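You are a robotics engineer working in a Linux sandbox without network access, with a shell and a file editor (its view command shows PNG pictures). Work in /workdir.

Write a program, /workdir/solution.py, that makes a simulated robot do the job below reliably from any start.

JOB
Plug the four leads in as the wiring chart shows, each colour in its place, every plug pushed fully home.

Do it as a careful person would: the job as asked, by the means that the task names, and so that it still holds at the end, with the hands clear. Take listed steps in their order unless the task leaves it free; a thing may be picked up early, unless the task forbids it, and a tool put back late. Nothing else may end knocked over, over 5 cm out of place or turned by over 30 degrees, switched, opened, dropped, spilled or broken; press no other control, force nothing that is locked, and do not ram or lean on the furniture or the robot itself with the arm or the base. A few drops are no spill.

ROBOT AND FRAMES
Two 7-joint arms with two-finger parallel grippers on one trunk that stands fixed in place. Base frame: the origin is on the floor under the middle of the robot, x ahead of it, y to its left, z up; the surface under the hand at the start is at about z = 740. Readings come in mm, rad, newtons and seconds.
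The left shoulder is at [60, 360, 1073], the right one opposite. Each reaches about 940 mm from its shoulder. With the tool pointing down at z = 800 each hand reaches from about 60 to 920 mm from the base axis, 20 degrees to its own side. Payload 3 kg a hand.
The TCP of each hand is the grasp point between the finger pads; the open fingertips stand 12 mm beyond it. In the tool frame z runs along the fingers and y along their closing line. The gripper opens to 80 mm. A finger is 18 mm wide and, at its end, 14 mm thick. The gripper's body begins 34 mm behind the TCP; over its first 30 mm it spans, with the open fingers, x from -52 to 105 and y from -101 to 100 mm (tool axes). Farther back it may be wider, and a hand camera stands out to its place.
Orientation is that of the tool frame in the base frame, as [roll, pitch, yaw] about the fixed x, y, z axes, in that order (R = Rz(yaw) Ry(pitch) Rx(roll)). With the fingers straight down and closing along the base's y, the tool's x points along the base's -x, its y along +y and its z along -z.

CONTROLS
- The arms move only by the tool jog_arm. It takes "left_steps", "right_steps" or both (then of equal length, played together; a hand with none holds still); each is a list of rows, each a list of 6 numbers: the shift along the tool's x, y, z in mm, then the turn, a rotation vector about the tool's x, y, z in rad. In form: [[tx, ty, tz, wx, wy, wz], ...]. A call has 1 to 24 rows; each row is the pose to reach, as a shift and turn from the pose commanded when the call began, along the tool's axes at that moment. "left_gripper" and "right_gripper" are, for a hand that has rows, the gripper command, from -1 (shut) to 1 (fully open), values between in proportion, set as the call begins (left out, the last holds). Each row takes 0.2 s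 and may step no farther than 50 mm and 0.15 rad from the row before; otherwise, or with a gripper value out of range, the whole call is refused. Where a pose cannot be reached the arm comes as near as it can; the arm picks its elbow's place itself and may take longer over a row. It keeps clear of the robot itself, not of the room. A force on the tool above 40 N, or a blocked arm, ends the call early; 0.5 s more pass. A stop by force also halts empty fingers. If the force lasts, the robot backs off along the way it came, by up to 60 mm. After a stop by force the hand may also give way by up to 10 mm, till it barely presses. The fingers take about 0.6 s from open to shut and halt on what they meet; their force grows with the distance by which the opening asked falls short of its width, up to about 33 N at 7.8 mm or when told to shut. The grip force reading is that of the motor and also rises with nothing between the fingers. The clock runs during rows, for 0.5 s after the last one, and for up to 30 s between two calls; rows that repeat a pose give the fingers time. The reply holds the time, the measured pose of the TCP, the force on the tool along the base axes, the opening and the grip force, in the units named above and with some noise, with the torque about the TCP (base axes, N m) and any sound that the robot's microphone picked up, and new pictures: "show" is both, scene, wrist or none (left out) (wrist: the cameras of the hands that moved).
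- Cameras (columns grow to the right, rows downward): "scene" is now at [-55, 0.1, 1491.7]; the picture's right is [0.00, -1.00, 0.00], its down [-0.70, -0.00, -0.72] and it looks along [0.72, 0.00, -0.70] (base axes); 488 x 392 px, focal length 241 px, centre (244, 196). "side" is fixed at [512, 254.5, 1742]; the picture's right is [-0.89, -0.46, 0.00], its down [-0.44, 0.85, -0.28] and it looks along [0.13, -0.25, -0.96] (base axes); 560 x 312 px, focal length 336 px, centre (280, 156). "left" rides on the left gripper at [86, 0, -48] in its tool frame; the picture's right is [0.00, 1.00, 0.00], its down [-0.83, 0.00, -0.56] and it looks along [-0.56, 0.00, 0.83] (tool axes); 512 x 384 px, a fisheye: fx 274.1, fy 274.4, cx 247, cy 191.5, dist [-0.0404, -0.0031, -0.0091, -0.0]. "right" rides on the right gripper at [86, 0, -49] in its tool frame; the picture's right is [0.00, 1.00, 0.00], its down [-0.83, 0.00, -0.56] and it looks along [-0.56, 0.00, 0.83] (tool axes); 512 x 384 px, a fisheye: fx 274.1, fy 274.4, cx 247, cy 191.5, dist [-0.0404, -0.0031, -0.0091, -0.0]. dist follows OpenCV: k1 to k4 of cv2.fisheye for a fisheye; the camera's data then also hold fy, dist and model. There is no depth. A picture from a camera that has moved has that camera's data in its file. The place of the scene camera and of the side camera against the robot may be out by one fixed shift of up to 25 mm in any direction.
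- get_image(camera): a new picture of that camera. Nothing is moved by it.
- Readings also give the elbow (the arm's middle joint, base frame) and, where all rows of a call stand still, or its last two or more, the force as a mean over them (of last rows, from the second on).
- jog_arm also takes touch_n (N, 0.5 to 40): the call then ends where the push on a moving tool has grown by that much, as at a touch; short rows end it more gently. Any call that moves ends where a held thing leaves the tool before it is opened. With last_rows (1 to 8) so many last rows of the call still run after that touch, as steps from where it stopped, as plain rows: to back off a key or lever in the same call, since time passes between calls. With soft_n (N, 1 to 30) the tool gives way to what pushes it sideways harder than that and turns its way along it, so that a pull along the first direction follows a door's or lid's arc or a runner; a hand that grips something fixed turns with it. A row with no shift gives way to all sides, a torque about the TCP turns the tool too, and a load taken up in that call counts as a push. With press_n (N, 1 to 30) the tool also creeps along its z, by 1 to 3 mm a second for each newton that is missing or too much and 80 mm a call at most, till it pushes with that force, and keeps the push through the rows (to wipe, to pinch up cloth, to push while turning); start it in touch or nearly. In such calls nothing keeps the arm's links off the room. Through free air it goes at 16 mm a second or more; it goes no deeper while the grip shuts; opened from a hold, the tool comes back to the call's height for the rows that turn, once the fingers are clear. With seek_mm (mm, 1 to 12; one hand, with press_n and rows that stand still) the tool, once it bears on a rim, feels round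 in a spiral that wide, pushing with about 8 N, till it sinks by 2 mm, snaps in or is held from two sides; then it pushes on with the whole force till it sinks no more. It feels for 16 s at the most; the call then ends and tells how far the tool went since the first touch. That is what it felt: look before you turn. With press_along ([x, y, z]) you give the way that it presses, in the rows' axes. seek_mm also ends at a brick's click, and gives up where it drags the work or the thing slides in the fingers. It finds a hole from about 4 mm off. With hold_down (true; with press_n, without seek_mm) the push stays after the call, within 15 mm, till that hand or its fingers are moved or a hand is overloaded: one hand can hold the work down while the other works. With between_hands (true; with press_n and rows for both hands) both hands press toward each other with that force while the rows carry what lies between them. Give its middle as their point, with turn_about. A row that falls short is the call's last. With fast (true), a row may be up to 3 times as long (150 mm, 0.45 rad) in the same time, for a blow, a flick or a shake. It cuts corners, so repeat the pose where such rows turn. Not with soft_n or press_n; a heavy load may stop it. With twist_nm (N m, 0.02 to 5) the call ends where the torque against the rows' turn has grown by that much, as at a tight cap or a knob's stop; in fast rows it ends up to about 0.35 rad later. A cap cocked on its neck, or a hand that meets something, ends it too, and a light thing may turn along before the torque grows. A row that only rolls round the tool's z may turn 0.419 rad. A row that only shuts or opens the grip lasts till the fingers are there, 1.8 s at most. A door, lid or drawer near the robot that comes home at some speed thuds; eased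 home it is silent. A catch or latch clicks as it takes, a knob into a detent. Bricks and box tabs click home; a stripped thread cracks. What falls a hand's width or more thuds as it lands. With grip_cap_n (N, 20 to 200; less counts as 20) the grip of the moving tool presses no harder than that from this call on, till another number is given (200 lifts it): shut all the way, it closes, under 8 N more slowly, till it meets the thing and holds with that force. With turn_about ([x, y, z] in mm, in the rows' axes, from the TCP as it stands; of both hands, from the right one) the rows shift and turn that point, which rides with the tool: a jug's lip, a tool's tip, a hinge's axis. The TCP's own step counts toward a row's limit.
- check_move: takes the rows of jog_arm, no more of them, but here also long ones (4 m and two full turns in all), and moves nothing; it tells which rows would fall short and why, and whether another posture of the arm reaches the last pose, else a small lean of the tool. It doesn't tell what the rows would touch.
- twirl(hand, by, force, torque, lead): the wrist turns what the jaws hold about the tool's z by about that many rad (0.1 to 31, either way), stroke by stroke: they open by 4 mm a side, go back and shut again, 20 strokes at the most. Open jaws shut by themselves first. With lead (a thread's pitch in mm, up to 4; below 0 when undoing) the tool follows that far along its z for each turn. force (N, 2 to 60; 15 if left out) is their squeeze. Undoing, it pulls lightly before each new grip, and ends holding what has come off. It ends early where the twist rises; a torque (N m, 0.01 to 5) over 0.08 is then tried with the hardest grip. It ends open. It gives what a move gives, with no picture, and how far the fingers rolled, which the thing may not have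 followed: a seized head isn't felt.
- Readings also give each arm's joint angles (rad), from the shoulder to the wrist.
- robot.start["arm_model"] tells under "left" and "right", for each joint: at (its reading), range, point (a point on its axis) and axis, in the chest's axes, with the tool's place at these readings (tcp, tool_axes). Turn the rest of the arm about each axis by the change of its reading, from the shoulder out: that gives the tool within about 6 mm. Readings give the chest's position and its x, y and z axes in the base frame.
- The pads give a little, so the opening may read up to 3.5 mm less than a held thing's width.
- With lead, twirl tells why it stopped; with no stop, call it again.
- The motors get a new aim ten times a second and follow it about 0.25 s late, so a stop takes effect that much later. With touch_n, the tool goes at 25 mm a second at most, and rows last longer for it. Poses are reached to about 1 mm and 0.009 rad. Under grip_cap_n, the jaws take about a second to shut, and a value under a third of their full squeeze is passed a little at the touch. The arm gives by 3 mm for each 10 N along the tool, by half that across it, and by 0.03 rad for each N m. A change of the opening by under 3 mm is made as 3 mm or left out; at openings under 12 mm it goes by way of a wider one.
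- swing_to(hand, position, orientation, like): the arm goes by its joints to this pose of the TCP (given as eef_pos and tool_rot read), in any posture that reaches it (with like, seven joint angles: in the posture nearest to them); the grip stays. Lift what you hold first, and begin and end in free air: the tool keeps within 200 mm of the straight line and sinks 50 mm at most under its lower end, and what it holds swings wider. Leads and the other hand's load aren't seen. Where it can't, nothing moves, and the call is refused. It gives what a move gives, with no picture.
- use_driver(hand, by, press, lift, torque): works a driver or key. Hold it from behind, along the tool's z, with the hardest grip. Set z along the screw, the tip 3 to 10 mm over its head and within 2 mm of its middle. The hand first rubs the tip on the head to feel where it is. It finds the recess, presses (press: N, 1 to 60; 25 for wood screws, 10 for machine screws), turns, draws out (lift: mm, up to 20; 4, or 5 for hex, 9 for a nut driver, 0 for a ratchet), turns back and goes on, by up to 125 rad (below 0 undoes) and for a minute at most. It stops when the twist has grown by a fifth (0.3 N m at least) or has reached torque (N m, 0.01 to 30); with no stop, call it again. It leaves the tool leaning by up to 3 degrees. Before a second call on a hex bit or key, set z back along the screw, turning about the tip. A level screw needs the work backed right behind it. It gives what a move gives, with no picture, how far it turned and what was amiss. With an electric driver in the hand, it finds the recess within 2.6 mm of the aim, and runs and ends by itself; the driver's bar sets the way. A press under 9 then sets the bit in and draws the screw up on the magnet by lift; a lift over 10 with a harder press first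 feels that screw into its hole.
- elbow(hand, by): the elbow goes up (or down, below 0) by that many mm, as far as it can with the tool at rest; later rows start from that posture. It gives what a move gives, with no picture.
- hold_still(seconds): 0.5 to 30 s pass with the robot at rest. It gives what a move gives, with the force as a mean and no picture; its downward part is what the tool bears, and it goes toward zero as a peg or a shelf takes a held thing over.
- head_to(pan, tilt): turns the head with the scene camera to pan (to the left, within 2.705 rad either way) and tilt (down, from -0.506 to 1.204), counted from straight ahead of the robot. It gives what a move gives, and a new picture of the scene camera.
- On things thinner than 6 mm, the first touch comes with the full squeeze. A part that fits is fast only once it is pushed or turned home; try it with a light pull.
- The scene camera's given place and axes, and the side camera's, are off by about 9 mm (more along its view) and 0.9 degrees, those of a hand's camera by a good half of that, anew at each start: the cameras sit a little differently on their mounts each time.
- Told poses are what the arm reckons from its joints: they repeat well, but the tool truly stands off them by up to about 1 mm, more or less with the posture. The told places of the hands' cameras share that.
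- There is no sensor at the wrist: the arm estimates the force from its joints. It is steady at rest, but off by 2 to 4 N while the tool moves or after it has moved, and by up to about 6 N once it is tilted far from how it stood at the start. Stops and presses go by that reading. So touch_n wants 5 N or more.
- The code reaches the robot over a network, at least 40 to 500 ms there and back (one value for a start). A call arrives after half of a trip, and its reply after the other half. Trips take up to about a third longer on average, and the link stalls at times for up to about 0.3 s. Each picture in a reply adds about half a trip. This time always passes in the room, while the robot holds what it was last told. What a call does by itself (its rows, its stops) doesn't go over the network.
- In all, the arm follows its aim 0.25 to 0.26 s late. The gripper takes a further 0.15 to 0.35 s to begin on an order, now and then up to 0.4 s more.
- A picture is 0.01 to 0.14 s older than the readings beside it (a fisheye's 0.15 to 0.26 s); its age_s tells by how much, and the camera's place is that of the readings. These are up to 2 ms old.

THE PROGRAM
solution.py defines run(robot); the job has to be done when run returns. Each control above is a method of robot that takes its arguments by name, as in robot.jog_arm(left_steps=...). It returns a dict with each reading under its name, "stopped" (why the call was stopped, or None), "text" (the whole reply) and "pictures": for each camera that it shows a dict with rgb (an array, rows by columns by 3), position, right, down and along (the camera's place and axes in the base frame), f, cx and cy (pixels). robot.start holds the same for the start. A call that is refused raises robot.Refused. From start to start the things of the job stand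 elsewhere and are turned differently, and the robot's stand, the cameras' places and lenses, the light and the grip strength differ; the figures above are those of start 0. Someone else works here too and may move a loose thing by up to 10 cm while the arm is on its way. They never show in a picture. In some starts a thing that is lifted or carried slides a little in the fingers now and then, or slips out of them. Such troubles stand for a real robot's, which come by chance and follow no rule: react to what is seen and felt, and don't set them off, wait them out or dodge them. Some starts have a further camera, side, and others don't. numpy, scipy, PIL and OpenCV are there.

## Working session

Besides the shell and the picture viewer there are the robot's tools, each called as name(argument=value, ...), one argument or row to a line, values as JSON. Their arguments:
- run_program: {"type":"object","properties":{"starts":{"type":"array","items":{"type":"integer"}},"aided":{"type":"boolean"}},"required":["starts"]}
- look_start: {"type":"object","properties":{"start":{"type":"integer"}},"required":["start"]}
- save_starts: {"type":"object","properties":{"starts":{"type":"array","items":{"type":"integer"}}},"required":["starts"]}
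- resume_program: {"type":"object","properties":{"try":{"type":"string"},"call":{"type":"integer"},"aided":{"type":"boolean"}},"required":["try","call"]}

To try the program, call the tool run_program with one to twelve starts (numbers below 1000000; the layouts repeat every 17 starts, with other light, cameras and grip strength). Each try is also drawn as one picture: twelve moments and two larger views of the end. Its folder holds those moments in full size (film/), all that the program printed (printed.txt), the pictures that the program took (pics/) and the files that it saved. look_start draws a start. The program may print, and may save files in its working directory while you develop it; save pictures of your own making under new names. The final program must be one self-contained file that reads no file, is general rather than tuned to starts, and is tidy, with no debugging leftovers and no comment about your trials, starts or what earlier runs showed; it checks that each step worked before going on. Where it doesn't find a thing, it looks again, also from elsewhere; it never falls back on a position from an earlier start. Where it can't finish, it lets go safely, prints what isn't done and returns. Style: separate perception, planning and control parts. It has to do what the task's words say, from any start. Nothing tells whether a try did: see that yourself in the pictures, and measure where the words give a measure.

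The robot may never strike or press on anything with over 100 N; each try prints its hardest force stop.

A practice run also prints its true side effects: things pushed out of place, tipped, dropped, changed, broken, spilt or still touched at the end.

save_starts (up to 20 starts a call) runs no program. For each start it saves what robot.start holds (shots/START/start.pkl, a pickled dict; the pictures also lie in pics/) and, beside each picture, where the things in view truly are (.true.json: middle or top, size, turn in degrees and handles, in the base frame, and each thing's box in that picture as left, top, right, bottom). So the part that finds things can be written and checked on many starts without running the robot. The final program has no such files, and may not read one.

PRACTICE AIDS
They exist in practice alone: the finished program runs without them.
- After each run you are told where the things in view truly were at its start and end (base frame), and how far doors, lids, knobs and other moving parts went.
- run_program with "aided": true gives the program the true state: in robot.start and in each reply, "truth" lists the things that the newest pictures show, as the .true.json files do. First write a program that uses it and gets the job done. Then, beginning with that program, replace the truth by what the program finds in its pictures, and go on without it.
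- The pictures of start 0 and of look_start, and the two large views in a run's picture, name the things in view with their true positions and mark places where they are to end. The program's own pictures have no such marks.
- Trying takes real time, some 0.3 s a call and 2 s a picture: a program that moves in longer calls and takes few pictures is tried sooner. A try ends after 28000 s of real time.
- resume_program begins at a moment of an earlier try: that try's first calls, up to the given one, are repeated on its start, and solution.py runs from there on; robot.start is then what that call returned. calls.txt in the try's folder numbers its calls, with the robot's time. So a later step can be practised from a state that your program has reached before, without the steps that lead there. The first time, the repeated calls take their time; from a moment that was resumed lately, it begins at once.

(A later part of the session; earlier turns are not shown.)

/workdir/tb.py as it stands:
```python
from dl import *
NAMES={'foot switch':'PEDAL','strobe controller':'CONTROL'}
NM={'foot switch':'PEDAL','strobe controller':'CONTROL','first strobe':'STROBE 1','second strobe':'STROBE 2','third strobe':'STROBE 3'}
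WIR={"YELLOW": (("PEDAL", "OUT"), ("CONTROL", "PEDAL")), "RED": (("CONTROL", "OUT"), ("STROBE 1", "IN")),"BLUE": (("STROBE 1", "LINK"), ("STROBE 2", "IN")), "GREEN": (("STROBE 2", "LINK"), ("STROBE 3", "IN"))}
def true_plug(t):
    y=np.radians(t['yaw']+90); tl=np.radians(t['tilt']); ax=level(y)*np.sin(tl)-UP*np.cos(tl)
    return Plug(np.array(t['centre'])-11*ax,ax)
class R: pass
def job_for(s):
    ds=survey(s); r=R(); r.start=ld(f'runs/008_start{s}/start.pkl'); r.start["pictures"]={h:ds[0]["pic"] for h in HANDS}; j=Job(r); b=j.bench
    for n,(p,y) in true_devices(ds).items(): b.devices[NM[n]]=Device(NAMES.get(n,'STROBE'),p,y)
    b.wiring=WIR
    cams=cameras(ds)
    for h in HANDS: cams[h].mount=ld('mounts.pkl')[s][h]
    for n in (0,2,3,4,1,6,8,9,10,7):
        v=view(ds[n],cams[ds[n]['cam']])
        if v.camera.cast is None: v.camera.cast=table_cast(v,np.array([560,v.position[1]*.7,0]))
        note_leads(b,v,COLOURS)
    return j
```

```bash
cd /workdir && ls && wc -l parts/*.py && cat faults.json drvf.py drv.py
```

```text
__pycache__
ab.py
ba0.pkl
ba0.py
build.py
cache_hold.py
dev.py
dev13.py
dg.py
dl.py
drv.py
drvf.py
ev_hold.py
ev_leads.py
ex.py
ex1.py
exb.py
faults.json
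hd.py
hold.pkl
land.py
land2.py
leads.pkl
lg.py
lib0.py
marks.pkl
mock.py
mont.py
montage.py
mounts.pkl
mounts_old.pkl
mv.py
mv2.py
o1.txt
o2.txt
p2d_hold_draft.py
parts
parts_021
parts_023
parts_024
pics
rb.py
res.py
runs
shots
shs.py
shw.py
sol.py
solution.py
start0
strips.py
t1.py
t2.py
t_ba.py
t_ba2.py
t_bias.py
t_chart.py
t_chart2.py
t_chart3.py
t_en.py
t_leads.py
t_ly.py
t_marks.py
t_mk.py
t_plan.py
t_stand.py
t_stand2.py
t_tip.py
t_tip2.py
t_tr.py
tb.py
tip.pkl
tr.py
tt.py
use_drv.sh
v
  225 parts/p1_base.py
   93 parts/p2_see.py
  197 parts/p2b_sockets.py
  113 parts/p2c_leads.py
  129 parts/p2d_hold.py
   74 parts/p2e_chart.py
  259 parts/p3_arm.py
  341 parts/p4_plan.py
  134 parts/p5_rig.py
  139 parts/p6_scout.py
  313 parts/p7_job.py
 2017 total
[["A:raised","A:carried","A:sight","A:nearest"],["B:lifted","B:sight","B:nearest","B:nearest"],
 [["RED",-60,70,0.3],["BLUE",50,-70,-0.4],["GREEN",-80,-50,0.5],["YELLOW",-30,90,0.0]],
 [["PEDAL",30,60,0.2],["STROBE 3",-30,-70,0.25],["CONTROL",60,0,0.1],["STROBE 1",-50,0,-0.2]]]
"""fault injection on top of drv"""
import drv, sol, pickle, numpy as np
from sol import *
from drv import print, tag
# by start: list of (number of the handler run, phase)
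def run(robot):
    import json,random
    R_=random.Random(int(robot.start['pictures']['left']['rgb'].sum()))
    faults=[R_.choice(g) for g in json.load(open('/workdir/faults.json'))]; print('faults',faults)
    H=sol.Handler
    class FH(H):
        def drop(s,phase):
            key=('B' if s.bench.anchors(s.colour) else 'A')+':'+phase
            if s.plan.socket and key in faults:
                faults.remove(key); print(tag(),'DROP',key); s.rig.grip(s.hand,24.0); s.rig.wait(1.0); s.rig.grip(s.hand,0.0)
        def pick(s,pose):
            H.pick(s,pose); s.drop('lifted')
        def carry(s):
            f=s.rig.follow
            def follow(route,until):
                f(route,until)
                for n,p in s.plan.poses.items():
                    if p is until and n!='sight': s.drop(n)
            s.rig.follow=follow
            try: H.carry(s)
            finally: s.rig.follow=f
        def sight(s):
            s.drop('sight'); H.sight(s); s.drop('nearest')
    sol.Handler=FH
    S=sol.Scout
    class FS(S):
        def survey(s):
            S.survey(s); b=s.bench
            for f in faults:
                if isinstance(f,list):
                    n,dx,dy,r=f; d=np.array([dx,dy,0.]); R=rotation(UP*r)
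                    if n in b.devices: b.devices[n].origin=b.devices[n].origin+d; b.devices[n].yaw+=r
                    else:
                        c=b.cords[n].mean(0); b.cords[n]=(b.cords[n]-c)@R.T+c+d; b.loose[n]=[Plug(R@(p.middle-c)+c+d,R@p.axis) for p in b.loose[n]]
    sol.Scout=FS
    try: drv.run(robot)
    finally: sol.Handler=H; sol.Scout=S
"""aided driver: the real program with diagnostics from the truth"""
import sys,time
sys.path.insert(0,'/workdir')
import sol
from sol import *
from dev import Logged
from tb import NM,NAMES,WIR,true_plug
L=None
import builtins
def print(*a,**k):
    with open('diag.txt','a') as f: builtins.print(*a,**k,file=f)
def both(*a): print(*a); builtins.print(*a)
sol.print=both
def plugs(c): return [t for t in L.truth or [] if t['name']==c.lower()+' plug']
def near(c,p):
    T=plugs(c)
    return min(T,key=lambda t:np.linalg.norm(t['centre']-p)) if T else None
def true_socket(sock):
    for t in L.truth or []:
        if NM.get(t['name'])==sock[0]:
            y=np.radians(t['yaw']+90); return Device(NAMES.get(t['name'],'STROBE'),at_height(np.array(t['centre'])-42.5*level(y),784),y).socket(sock[1])
def tag(): return f'[c{L.n} d{L.npic-1}]'
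def r1(v): return np.round(v,1)
H=sol.Handler
class DevHandler(H):
    def aim(s):
        p=s.plan; ref=s.bench.anchors(s.colour)
        print(tag(),s.colour,'lean %.2f skew %.2f'%(p.grip.lean,p.grip.skew),p.socket or ('move',p.grip.camera_ahead,(p.poses['rest'].position-(ref[0].middle if ref else 0))[:2].round()),p.hand,'cost %.1f'%p.route.cost,'yaw %.2f'%yaw_of(list(p.poses.values())[-1].axes[:,2]),'daring',s.planner.daring,'t',L.last['time'])
        G=H.aim(s); p=s.plan.plug; g=G.position; ax=level(yaw_of(G.axes[:,1]*(1 if p.axis@np.cross(G.axes[:,1],UP)>0 else -1))-np.pi/2-s.plan.grip.skew); p=Plug(at_height(g-GRIP_PLACE*s.plan.grip.lean/LEAN*ax,747 if g[2]<755 else g[2]),ax); t=near(s.colour,p.middle)
        if t:
            q=true_plug(t); d=np.array(t['centre'])-p.point(11)
            print('   aim',tag(),'err along %.1f across %.1f up %.1f yaw %.0f tilt %d'%(d@p.axis,d@np.cross(UP,p.axis),d[2],np.degrees(wrap(2*(yaw_of(q.axis)-yaw_of(p.axis)))/2),t['tilt']),*(['rel',(p.middle-ref[0].middle)[:2].round(),'dir %.0f'%np.degrees(yaw_of(p.axis))] if ref else []))
        return G
    def sight(s):
        try: H.sight(s)
        finally:
            if L.truth:
                t=near(s.colour,s.rig.pose(s.hand).position); pose=s.rig.pose(s.hand); ts=true_socket(s.plan.socket)
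                if s.hold is not None and t:
                    print('   sight',tag(),'theta %.1f'%np.degrees(np.arctan2(s.hold.axis[0],s.hold.axis[2])),'true tilt',t['tilt'],'centre err',r1(pose.to_tool(t['centre'])-s.hold.point(11)),'socket err',None if ts is None else r1((s.bench.place(s.plan.socket)-ts)[:2]),'w',s.rig.width(s.hand))
    def push_home(s):
        n=L.n; d=s.depth(); r=H.push_home(s)
        print('   push',tag(),'from %.1f'%d,'to %.1f'%s.depth(),'calls',L.n-n,r,s.rig.force(s.hand)); return r
    def enter(s,miss):
        n=L.n; r=H.enter(s,miss)
        if L.n-n>2 or not r: print('   enter calls',L.n-n,r,'depth %.1f'%s.depth())
        return r
    def plug_in(s):
        H.plug_in(s); t=near(s.colour,s.bench.place(s.plan.socket))
        if t: print('   end',tag(),t['centre'],t['tilt'])
sol.Handler=DevHandler
S=sol.Scout
class DevScout(S):
    def survey(s):
        S.survey(s); print(tag(),'wiring ok',s.bench.wiring==WIR,sorted(s.bench.devices,key=lambda n:-s.bench.devices[n].origin[1])==['PEDAL','CONTROL','STROBE 1','STROBE 2','STROBE 3']); import pickle; pickle.dump({h:c.mount for h,c in s.rig.cameras.items()},open('mounts.pkl','wb'))
sol.Scout=DevScout
SH=sol.standing_height; HS=[]
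def sh(v,c,p):
    r=SH(v,c,p); HS.append(None if r is None else round(float(r),1)); return r
sol.standing_height=sh
class DevJob(sol.Job):
    def step(s):
        try: sol.Job.step(s)
        except Setback as e:
            s.fails=getattr(s,'fails',0)+(3 if 'no plug' in str(e) else 1)
            if s.fails>11: raise Stop(str(e))
            print(tag(),end=' '); raise
class Stop(Exception): pass
def run(robot):
    global L
    L=Logged(robot); j=DevJob(L)
    try: j.run()
    except Stop as e: both('STOP',e)
    print('heights',HS)
    both('DONE',len(j.bench.plugged),'t',L.last['time'],'calls',L.n,'pics',L.npic)
    L.get_image(camera='scene')
```

```bash
cd /workdir && python3 ab.py 026
```

```text
== 026_start207 layout 3 moves 1 DONE 8 t 783.3 calls 475 pics 93
[c34 d11] YELLOW lean 0.79 skew 0.00 (PEDAL, OUT) left cost 1.3 yaw -0.60 daring 0.0 t 60.8
[c45 d16] Setback: the YELLOW plug has been moved
[c45 d16] YELLOW lean 0.79 skew 0.00 (PEDAL, OUT) left cost 1.3 yaw -0.60 daring 0.0 t 76.0
   sight [c73 d22] theta 45.0 true tilt 100 centre err [  5.9   3.5 -38.2] socket err [-0.6  0.9] w 13.9
[c84 d22] Setback: the YELLOW plug does not sit well in the fingers
[c123 d30] RED lean 0.65 skew 0.25 (STROBE 1, IN) left cost 1.2 yaw -0.15 daring 0.0 t 186.8
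   push [c151 d35] from 28.3 to 37.5 calls 1 False [ 3.8  0.7 10. ]
   sight [c155 d35] theta 52.9 true tilt 90 centre err [ 27.3   2.  -38.1] socket err [-2.5  0.6] w 4.9
[c164 d35] Setback: the RED plug has slipped from the fingers
   STOP 150 jog_arm l t=230.4 p=[723.9, 69.3, 809.3] F=[0.4, -1.8, 4.3] w=3.8  {'press_n': 12.0, 'seek_mm': 7.0} ['the left tool went since the first touch: [ 63
   STOP 266 jog_arm r t=449.2 p=[477.0, -214.4, 755.0] F=[-0.2, -0.6, 1.5] w=13.4  {'touch_n': 6.0} ['stopped in row 11 (right hand): the force on the tool pa 40
   STOP 392 jog_arm r t=654.9 p=[529.7, 325.8, 755.6] F=[-1.1, 0.2, 3.6] w=30.1  {'touch_n': 6.0} ['stopped in row 11 (right hand): the force on the tool pass 40
== 026_start209 layout 5 moves 3 DONE 4 t 1442.4 calls 860 pics 208
[c34 d11] GREEN lean 0.79 skew 0.00 (STROBE 2, LINK) left cost 1.7 yaw -0.15 daring 0.0 t 61.6
   push [c68 d17] from 12.1 to 36.7 calls 1 False [0.7 2.3 4.8]
   sight [c71 d17] theta 47.7 true tilt 64 centre err [ 82.6  13.9 122.1] socket err [0.2 0.4] w 0.0
[c73 d17] Setback: the GREEN plug has slipped from the fingers
[c143 d28] BLUE lean 0.79 skew 0.00 (STROBE 2, IN) right cost 0.8 yaw 0.15 daring 0.0 t 233.0
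[c162 d30] Setback: the BLUE plug has slipped from the fingers
[c363 d68] GREEN lean 0.79 skew -0.50 (STROBE 2, LINK) right cost 2.4 yaw 0.30 daring 0.0 t 572.0
[c375 d70] Setback: the GREEN plug lies otherwise than was thought
[c413 d78] GREEN lean 0.52 skew -0.25 (STROBE 3, IN) left cost 1.1 yaw -0.15 daring 0.0 t 651.1
[c593 d127] Setback: no plug can be taken
[c720 d166] Setback: no plug can be taken
[c811 d191] BLUE lean 0.30 skew 0.40 (move, False, ([582., -22.])) left cost 0.7 yaw 0.00 daring 0.5 t 1357.8
[c823 d196] Setback: the BLUE plug has been moved
heights [0.5, 0.4, -0.2, 0.5, 1.0, 0.6, 0.7, 0.9, -0.6, None, 2.4, -5.9, None, None, None, None, None, None, None, None, None, None, None, None, None, None, 1.5, None, No
   STOP 444 jog_arm l t=701.6 p=[701.6, -242.1, 806.7] F=[1.9, -2.6, -1.3] w=13.5  {'touch_n': 28.0} ['heard: snap', 'stopped in row 11 (left hand): the force 40
== 026_start210 layout 6 moves 2 DONE 8 t 811.1 calls 505 pics 102
[c34 d11] YELLOW lean 0.79 skew 0.00 (PEDAL, OUT) left cost 3.6 yaw -0.60 daring 0.0 t 62.5
[c54 d14] Setback: the YELLOW plug has slipped from the fingers
[c119 d25] RED lean 0.79 skew 0.00 (STROBE 1, IN) left cost 0.7 yaw -0.00 daring 0.0 t 196.8
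   push [c146 d30] from 12.0 to 38.4 calls 2 False [1.2 0.6 5.5]
   sight [c150 d30] theta 49.9 true tilt 87 centre err [ 56.7 -23.4  94. ] socket err [1.  0.7] w 0.0
[c152 d30] Setback: the RED plug has slipped from the fingers
[c397 d80] YELLOW lean 0.65 skew 0.00 (CONTROL, PEDAL) left cost 1.0 yaw -0.15 daring 0.0 t 638.7
[c427 d86] Setback: no plug can be taken
[c432 d87] RED lean -0.30 skew -0.40 (move, False, ([-227.,  -54.])) left cost 0.2 yaw 0.63 daring 0.0 t 695.3
   aim [c442 d90] err along -4.0 across 0.3 up 1.0 yaw -0 tilt 81 rel [ -54. -115.] dir -135
== 026_start212 layout 8 moves 2 DONE 7 t 776.4 calls 501 pics 102
[c35 d11] GREEN lean 0.79 skew 0.00 (STROBE 2, LINK) right cost 3.8 yaw 0.75 daring 0.0 t 61.0
[c48 d16] Setback: the GREEN plug has been moved
[c48 d16] GREEN lean 0.79 skew 0.00 (STROBE 2, LINK) left cost 1.0 yaw -0.45 daring 0.0 t 83.8
   push [c83 d22] from 12.4 to 38.7 calls 1 False [1.8 0.9 1.1]
   sight [c86 d22] theta 45.8 true tilt 64 centre err [ 87.8  17.4 119.2] socket err [-0.1 -0.2] w 0.0
[c88 d22] Setback: the GREEN plug has slipped from the fingers
[c88 d22] BLUE lean 0.79 skew 0.00 (STROBE 1, LINK) right cost 2.8 yaw -0.00 daring 0.0 t 147.1
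[c103 d27] Setback: the BLUE plug has been moved
[c144 d35] BLUE lean 0.52 skew -0.25 (STROBE 2, IN) left cost 2.1 yaw -0.15 daring 0.0 t 226.2
   push [c174 d40] from 12.1 to 39.2 calls 1 False [0.2 1.3 0.7]
   end [c190 d44] [651.0, -81.0, 755.0] 70
[c460 d93] GREEN lean 0.79 skew 0.00 (STROBE 3, IN) right cost 0.4 yaw 0.30 daring 0.0 t 715.0
[c493 d99] Setback: no plug can be taken
[c499 d100] Setback: no plug can be taken
heights [1.4, None, 0.9, None, None, None, 0.9, 1.5, 0.8, 1.7, 0.5, 1.0]
== 026_start214 layout 10 moves 2 DONE 8 t 1038.6 calls 554 pics 109
[c34 d11] YELLOW lean 0.79 skew 0.00 (PEDAL, OUT) left cost 1.4 yaw -0.60 daring 0.0 t 71.4
[c68 d15] Setback: PEDAL has been moved
[c68 d15] RED lean 0.79 skew 0.00 (CONTROL, OUT) right cost 2.5 yaw 0.60 daring 0.0 t 132.2
   push [c106 d21] from 11.8 to 38.6 calls 1 False [ 2.2 -2.3  1.7]
   sight [c109 d21] theta 48.7 true tilt 86 centre err [106.7  -1.  113.3] socket err [ 0.5 -0.3] w 0.0
[c111 d21] Setback: the RED plug has slipped from the fingers
[c152 d29] GREEN lean 0.52 skew -0.25 (STROBE 3, IN) right cost 3.9 yaw -0.30 daring 0.0 t 283.5
   push [c178 d34] from 11.3 to 38.4 calls 1 False [4.4 1.4 2.3]
   sight [c181 d34] theta 58.9 true tilt 29 centre err [ -5.6 -10.7  31.8] socket err [-0.4 -0.4] w 1.7
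[c183 d34] Setback: the GREEN plug has slipped from the fingers
[c286 d52] YELLOW lean 0.79 skew 0.00 (PEDAL, OUT) left cost 2.1 yaw -0.60 daring 0.0 t 524.5
[c298 d57] Setback: the YELLOW plug has been moved
[c298 d57] RED lean 0.52 skew -0.25 (STROBE 1, IN) left cost 1.1 yaw -0.15 daring 0.0 t 543.4
[c303 d59] Setback: the RED plug lies otherwise than was thought
[c381 d74] RED lean 0.52 skew -0.25 (STROBE 1, IN) left cost 1.2 yaw -0.15 daring 0.5 t 694.2
[c389 d76] Setback: the RED plug lies otherwise than was thought
[c389 d76] YELLOW lean 0.79 skew 0.00 (PEDAL, OUT) left cost 1.6 yaw -0.60 daring 0.0 t 740.3
   sight [c417 d83] theta 62.1 true tilt 8 centre err [ 6.5  0.7 -4.6] socket err [-0.5 -0. ] w 13.4
   enter calls 4 False depth 4.3
   end [c437 d87] [769.0, 316.0, 813.0] 2
[c480 d95] RED lean -0.30 skew 0.40 (move, False, ([-242.,  -20.])) left cost 0.2 yaw 0.48 daring 0.0 t 903.6
   aim [c491 d97] err along 0.4 across 0.0 up 1.0 yaw 22 tilt 81 rel [-105.  -49.] dir 110
[c505 d98] RED lean 0.79 skew 0.00 (STROBE 1, IN) left cost 0.6 yaw -0.15 daring 0.0 t 952.2
heights [0.1, 1.0, 2.2, 1.3, 0.4, 23.1, 22.3, 21.3, 22.9, 1.0, 1.5, 1.5, 0.4, 1.2, 0.8, 1.7, 0.8, 1.2, 2.4, 1.4]
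== 026_start216 layout 12 moves 1 DONE 8 t 1044.5 calls 548 pics 105
[c34 d11] YELLOW lean 0.79 skew 0.00 (PEDAL, OUT) left cost 1.7 yaw -0.60 daring 0.0 t 61.6
   sight [c63 d17] theta 45.0 true tilt 100 centre err [  6.1   2.6 -38.5] socket err [-1.6  1.5] w 13.3
[c74 d17] Setback: the YELLOW plug does not sit well in the fingers
[c177 d36] GREEN lean 0.79 skew 0.25 (STROBE 3, IN) right cost 1.2 yaw -0.00 daring 0.0 t 274.4
   sight [c196 d38] theta 45.0 true tilt 0 centre err [ 51.5 113.8  99.6] socket err [1.4 1.2] w 0.0
[c198 d38] Setback: the GREEN plug has slipped from the fingers
[c230 d45] BLUE lean 0.79 skew 0.50 (STROBE 1, LINK) right cost 3.3 yaw 0.45 daring 0.0 t 351.7
[c246 d47] Setback: the fingers missed the BLUE plug
[c297 d56] BLUE lean 0.65 skew 0.00 (STROBE 2, IN) right cost 1.9 yaw -0.00 daring 1.0 t 517.1
[c309 d58] Setback: the fingers missed the BLUE plug
[c313 d59] BLUE lean 0.79 skew 0.00 (STROBE 2, IN) left cost 1.1 yaw -0.15 daring 1.0 t 567.9
[c321 d61] Setback: the BLUE plug lies otherwise than was thought
[c321 d61] BLUE lean 0.79 skew -0.25 (STROBE 2, IN) left cost 1.5 yaw -0.15 daring 1.0 t 612.5
[c334 d63] Setback: the fingers missed the BLUE plug
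[c338 d64] BLUE lean 0.52 skew 0.00 (STROBE 2, IN) left cost 1.3 yaw -0.15 daring 0.5 t 662.1
[c366 d69] Setback: the hand has no room at STROBE 2 IN
[c370 d70] BLUE lean 0.79 skew 0.25 (STROBE 2, IN) left cost 1.4 yaw -0.15 daring 0.5 t 730.2
   push [c394 d75] from 7.2 to 38.0 calls 2 False [-1.4  0.4  4.4]
   end [c400 d76] [716.0, -120.0, 796.0] 1
[c409 d77] RED lean 0.65 skew 0.00 (STROBE 1, IN) left cost 1.0 yaw -0.15 daring 1.0 t 813.2
[c424 d79] Setback: the fingers missed the RED plug
[c428 d80] YELLOW lean 0.79 skew 0.00 (PEDAL, OUT) left cost 5.5 yaw -0.75 daring 0.0 t 867.5
   aim [c436 d82] err along 1.4 across 1.6 up 5.0 yaw -15 tilt 102
   STOP 244 jog_arm r t=402.6 p=[571.5, 313.4, 754.9] F=[-0.4, 1.0, -0.6] w=27.0  {'right_gripper': -1.0} ['stopped in row 1 (right hand): the force on the to 40
```

```bash
cd /workdir && cat parts/p1_base.py parts/p2_see.py
```

```text
"""Plug four jack leads into a chain of strobes, as the wiring chart shows.

The hand cameras find the boxes, their sockets and the chart, and are calibrated on the
sockets. A plug is gripped off the table with the hand leaning by 45 degrees, so that half a
roll of the wrist stands it upright in full view of the hand camera. It is sighted onto its
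socket and pushed home. Lengths are in mm, in the base frame unless said otherwise.

Parts: geometry and the model of the work, perception, planning, control.
"""
import itertools
from collections import Counter
from contextlib import suppress
from dataclasses import dataclass, field, replace
from functools import cache, cached_property

import cv2
import numpy as np
from scipy.interpolate import CubicSpline
from scipy.ndimage import gaussian_filter1d
from scipy.optimize import least_squares
from scipy.spatial.transform import Rotation

# ======================================================================================
# Geometry and the model of the work
# ======================================================================================

HANDS = ("left", "right")
SIDE = {"left": 1, "right": -1}
UP = np.array([0.0, 0.0, 1.0])
TABLE_Z = 740.0
DECK_Z = TABLE_Z + 44.0             # the tops of the boxes, where the sockets are
SOCKET_PITCH = 80.0                 # between the two sockets of one box

# A plug, along its axis from the middle of its coloured barrel.
BARREL_RADIUS, BARREL_HALF, PIN_RADIUS = 7.0, 15.0, 3.0
BOOT_END, GRIP_PLACE, PIN_END = -27.0, -4.0, 49.0
SEATED_Z = DECK_Z + 19.0            # the middle of the barrel of a plug that is fully home
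PIN_DEPTH = PIN_END - (SEATED_Z - DECK_Z)
PROUD = 5.0                         # a plug that seems to stand higher than this is not home

LEAN = np.pi / 4                    # of the hand from the vertical, gripping and plugging in
CAMERA_PLACE = np.array([86.0, 0.0, -48.0])     # in the tool frame
CAMERA_SLANT = np.radians(34.0)                 # of its view from the tool's z


def unit(vector):
    vector = np.asarray(vector, float)
    return vector / np.linalg.norm(vector, axis=-1, keepdims=True)


def level(yaw):
    """The horizontal direction with this yaw."""
    return np.array([np.cos(yaw), np.sin(yaw), 0.0])


def yaw_of(vector):
    return float(np.arctan2(vector[1], vector[0]))


def wrap(angle):
    return (angle + np.pi) % (2 * np.pi) - np.pi


def at_height(point, z):
    return np.array([point[0], point[1], z], float)


def flat_distance(a, b):
    return np.linalg.norm(np.asarray(a)[..., :2] - np.asarray(b)[..., :2], axis=-1)


def rotation(vector):
    return Rotation.from_rotvec(vector).as_matrix()


def rotation_vector(matrix):
    return Rotation.from_matrix(matrix).as_rotvec()


def tool_axes(yaw, lean, camera_ahead=False):
    """Fingers down, leaning toward yaw, with the camera on that side or on the other."""
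    z = level(yaw) * np.sin(lean) - UP * np.cos(lean)
    x = (level(yaw) * np.cos(lean) + UP * np.sin(lean)) * (1 if camera_ahead else -1)
    return np.column_stack([x, np.cross(z, x), z])


@dataclass
class Pose:
    """A pose of the TCP."""
    position: np.ndarray
    axes: np.ndarray

    def shifted(self, shift):
        return Pose(self.position + shift, self.axes)

    def to_base(self, point):
        return self.position + np.asarray(point) @ self.axes.T

    def to_tool(self, point):
        return (np.asarray(point) - self.position) @ self.axes

    def toward(self, other, share):
        turn = rotation_vector(self.axes.T @ other.axes)
        return Pose(self.position + share * (other.position - self.position),
                    self.axes @ rotation(share * turn))

    def steps_to(self, other, shift, turn):
        """How many steps of at most this shift and turn lead to the other pose."""
        angle = np.linalg.norm(rotation_vector(self.axes.T @ other.axes))
        way = np.linalg.norm(other.position - self.position)
        return max(1, int(np.ceil(max(way / shift, angle / turn))))


@dataclass
class Block:
    """An upright box that the robot must keep clear of."""
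    middle: np.ndarray
    half: tuple
    yaw: float = 0.0

    def distance(self, points):
        local = np.abs((points - self.middle) @ rotation(UP * self.yaw)) - self.half
        return np.linalg.norm(np.maximum(local, 0), axis=-1) + np.minimum(local.max(-1), 0)


@dataclass
class Plug:
    """The middle of a plug's barrel and the direction of its pin."""
    middle: np.ndarray
    axis: np.ndarray

    def point(self, along):
        return self.middle + along * self.axis

    def is_like(self, other):
        """Whether the two may be one plug, seen from different sides."""
        return flat_distance(self.middle, other.middle) < 22.0 and self.axis @ other.axis > 0.94

    def in_tool(self, pose):
        return Plug(pose.to_tool(self.middle), self.axis @ pose.axes)

    def in_base(self, pose):
        return Plug(pose.to_base(self.middle), pose.axes @ self.axis)


@dataclass
class Kind:
    """A kind of box: its sockets from left to right, and its parts as (front, back, half
    width, top), measured from the middle of its row of sockets."""
    labels: tuple
    parts: tuple


KINDS = {
    "PEDAL": Kind(("OUT",), ((-30, 120, 38, DECK_Z), (35, 120, 38, DECK_Z + 14))),
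    "CONTROL": Kind(("PEDAL", "OUT"), ((-30, 115, 75, DECK_Z), (42, 90, 60, DECK_Z + 14))),
    "STROBE": Kind(("IN", "LINK"), ((-30, 115, 75, DECK_Z), (55, 115, 75, DECK_Z + 74))),
}


@dataclass
class Device:
    """A box; origin is the middle of its row of sockets, yaw points to its back."""
    kind: str
    origin: np.ndarray
    yaw: float

    def point(self, back, left, up=0.0):
        return self.origin + back * level(self.yaw) + left * level(self.yaw + np.pi / 2) + up * UP

    def socket(self, label):
        labels = KINDS[self.kind].labels
        return self.point(0.0, SOCKET_PITCH * ((len(labels) - 1) / 2 - labels.index(label)))

    def blocks(self):
        return [Block(at_height(self.point((front + back) / 2, 0), (TABLE_Z + top) / 2),
                      ((back - front) / 2, half, (top - TABLE_Z) / 2), self.yaw)
                for front, back, half, top in KINDS[self.kind].parts]


@dataclass
class Bench:
    """What is known of the work. A socket goes by (name of its box, its label)."""
    devices: dict = field(default_factory=dict)     # name -> Device
    wiring: dict = field(default_factory=dict)      # colour -> its two sockets
    plugged: set = field(default_factory=set)       # the sockets that hold a plug
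    proud: dict = field(default_factory=dict)       # socket -> how far its plug may be from home
    loose: dict = field(default_factory=dict)       # colour -> the Plugs lying about
    cords: dict = field(default_factory=dict)       # colour -> points of its lead on the table

    def place(self, socket):
        return self.devices[socket[0]].socket(socket[1])

    def middle(self):
        """The middle of the row of sockets."""
        origins = np.array([device.origin for device in self.devices.values()])
        return np.array([np.median(origins[:, 0]), (origins[:, 1].min() + origins[:, 1].max()) / 2, DECK_Z])

    def colour_of(self, socket):
        return next(colour for colour, ends in self.wiring.items() if socket in ends)

    def open_ends(self, colour):
        return [socket for socket in self.wiring[colour] if socket not in self.plugged]

    def unfinished(self):
        return [colour for colour in self.wiring if self.open_ends(colour)]

    def seated(self, socket):
        return Plug(at_height(self.place(socket), SEATED_Z), -UP)

    def anchors(self, colour):
        """The plugs of this lead that are in their sockets."""
        return [self.seated(socket) for socket in self.wiring[colour] if socket in self.plugged]

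    def blocks(self, without=None):
        """The boxes, the plugs in them (but for one socket) and the chart behind them."""
        blocks = [block for device in self.devices.values() for block in device.blocks()]
        blocks += [Block(self.seated(socket).middle, (radius, radius, top)) for socket in self.plugged - {without}
                   for radius, top in ((BARREL_RADIUS, BARREL_HALF), (3.5, -BOOT_END))]
        return blocks + [Block(np.array([self.middle()[0] + 270.0, 0.0, TABLE_Z]), (100.0, 900.0, 320.0))]


    def cord_blocks(self):
        """The room in which the cords rise from the plugs that are in."""
        return [Block(self.seated(socket).middle, (40.0, 50.0, 100.0)) for socket in self.plugged]

# ======================================================================================
# Perception
# ======================================================================================

FINE_STEP = 0.25                    # mm to a pixel, where a part of a picture is looked at closely
FINGER_SECTIONS = (((0, 12), (14, 12), (0, -10), (16, -8)), ((2, -10), (16, -6), (12, -36), (30, -30)))
DIGIT_STROKES = {"1": (10, 24, 37, 8, 37, 92, 10, 92, 62, 92),
                 "2": (10, 26, 16, 13, 34, 8, 53, 13, 58, 30, 50, 47, 20, 72, 9, 92, 61, 92),
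                 "3": (10, 24, 17, 12, 34, 8, 52, 12, 57, 28, 48, 43, 30, 48, 50, 53, 60, 70, 53, 87, 34, 92, 16, 88, 8, 75)}


class Camera:
    """A hand camera: its told pose in the tool frame, the shift and turn in its own axes that
    correct that, the hue that the table top has in its pictures, and by how much a held plug's
    pin has looked longer than it should."""

    def __init__(self, picture, tool):
        axes = np.column_stack([picture["right"], picture["down"], picture["along"]])
        self.told = Pose(tool.to_tool(picture["position"]), Rotation.from_matrix(tool.axes.T @ axes).as_matrix())
        self.mount = np.zeros(6)
        self.cast = None
        self.pin_excess = []

    @property
    def position(self):
        return self.told.to_base(self.mount[:3])

    @property
    def axes(self):
        return self.told.axes @ cv2.Rodrigues(self.mount[3:])[0]


class View:
    """A picture of a hand camera (a fisheye), with the hand's pose and opening."""

    def __init__(self, picture, camera, tool, opening):
        self.rgb = picture["rgb"]
        self.camera, self.tool, self.opening = camera, tool, opening
        self.focal = np.array([picture["f"], picture["fy"]])
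        self.centre = np.array([picture["cx"], picture["cy"]])
        self.lens = np.r_[np.asarray(picture["dist"], float)[::-1], 1.0]

    @property
    def position(self):
        return self.tool.to_base(self.camera.position)

    @property
    def axes(self):
        return self.tool.axes @ self.camera.axes

    def project(self, points):
        local = (np.asarray(points) - self.position) @ self.axes
        radius = np.hypot(local[..., 0], local[..., 1]) + 1e-9
        angle = np.arctan2(radius, local[..., 2])
        held = np.minimum(angle, 1.3)
        bent = angle * np.polyval(self.lens, held ** 2)
        return local[..., :2] * (bent / radius)[..., None] * self.focal + self.centre

    def rays(self, pixels):
        local = (np.asarray(pixels) - self.centre) / self.focal
        bent = np.linalg.norm(local, axis=-1, keepdims=True) + 1e-9
        angle = bent
        for _ in range(10):
            angle = bent / np.polyval(self.lens, np.minimum(angle, 1.3) ** 2)
        return np.concatenate([local * np.sin(angle) / bent, np.cos(angle)], -1) @ self.axes.T

    def on_level(self, pixels, z):
        """Where the pixels' rays meet the horizontal plane at this height."""
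        rays = self.rays(pixels)
        return self.position + rays * ((z - self.position[2]) / np.minimum(rays[..., 2:], -1e-3))

    def sample(self, image, points):
        """The image, which has this picture's layout, at a grid of points in the room."""
        pixels = self.project(points).astype(np.float32)
        return cv2.remap(image, pixels[..., 0], pixels[..., 1], cv2.INTER_LINEAR)

    @cached_property
    def grey(self):
        """The logarithm of the brightness, in which shadows keep their contrast."""
        return np.log(self.rgb.mean(2, dtype=np.float32) + 12.0)

    @cached_property
    def clear(self):
        """1 where the picture shows the room, 0 where it shows the hand."""
        hand = np.zeros(self.rgb.shape[:2], np.uint8)
        edge = self.project(self.tool.to_base([(20, y, -27) for y in range(-130, 131, 10)]))
        cv2.fillPoly(hand, [np.vstack([edge, [(999, 999), (-999, 999)]]).astype(np.int32)], 1)
        for side, section in itertools.product((-1, 1), FINGER_SECTIONS):
            corners = [(x, side * (self.opening / 2 + y), z) for x in (-10, 10) for y, z in section]
            pixels = self.project(self.tool.to_base(corners)).astype(np.int32)
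            cv2.fillConvexPoly(hand, cv2.convexHull(pixels), 1)
        return 1.0 - cv2.dilate(hand, np.ones((17, 17), np.uint8)).astype(np.float32)
```

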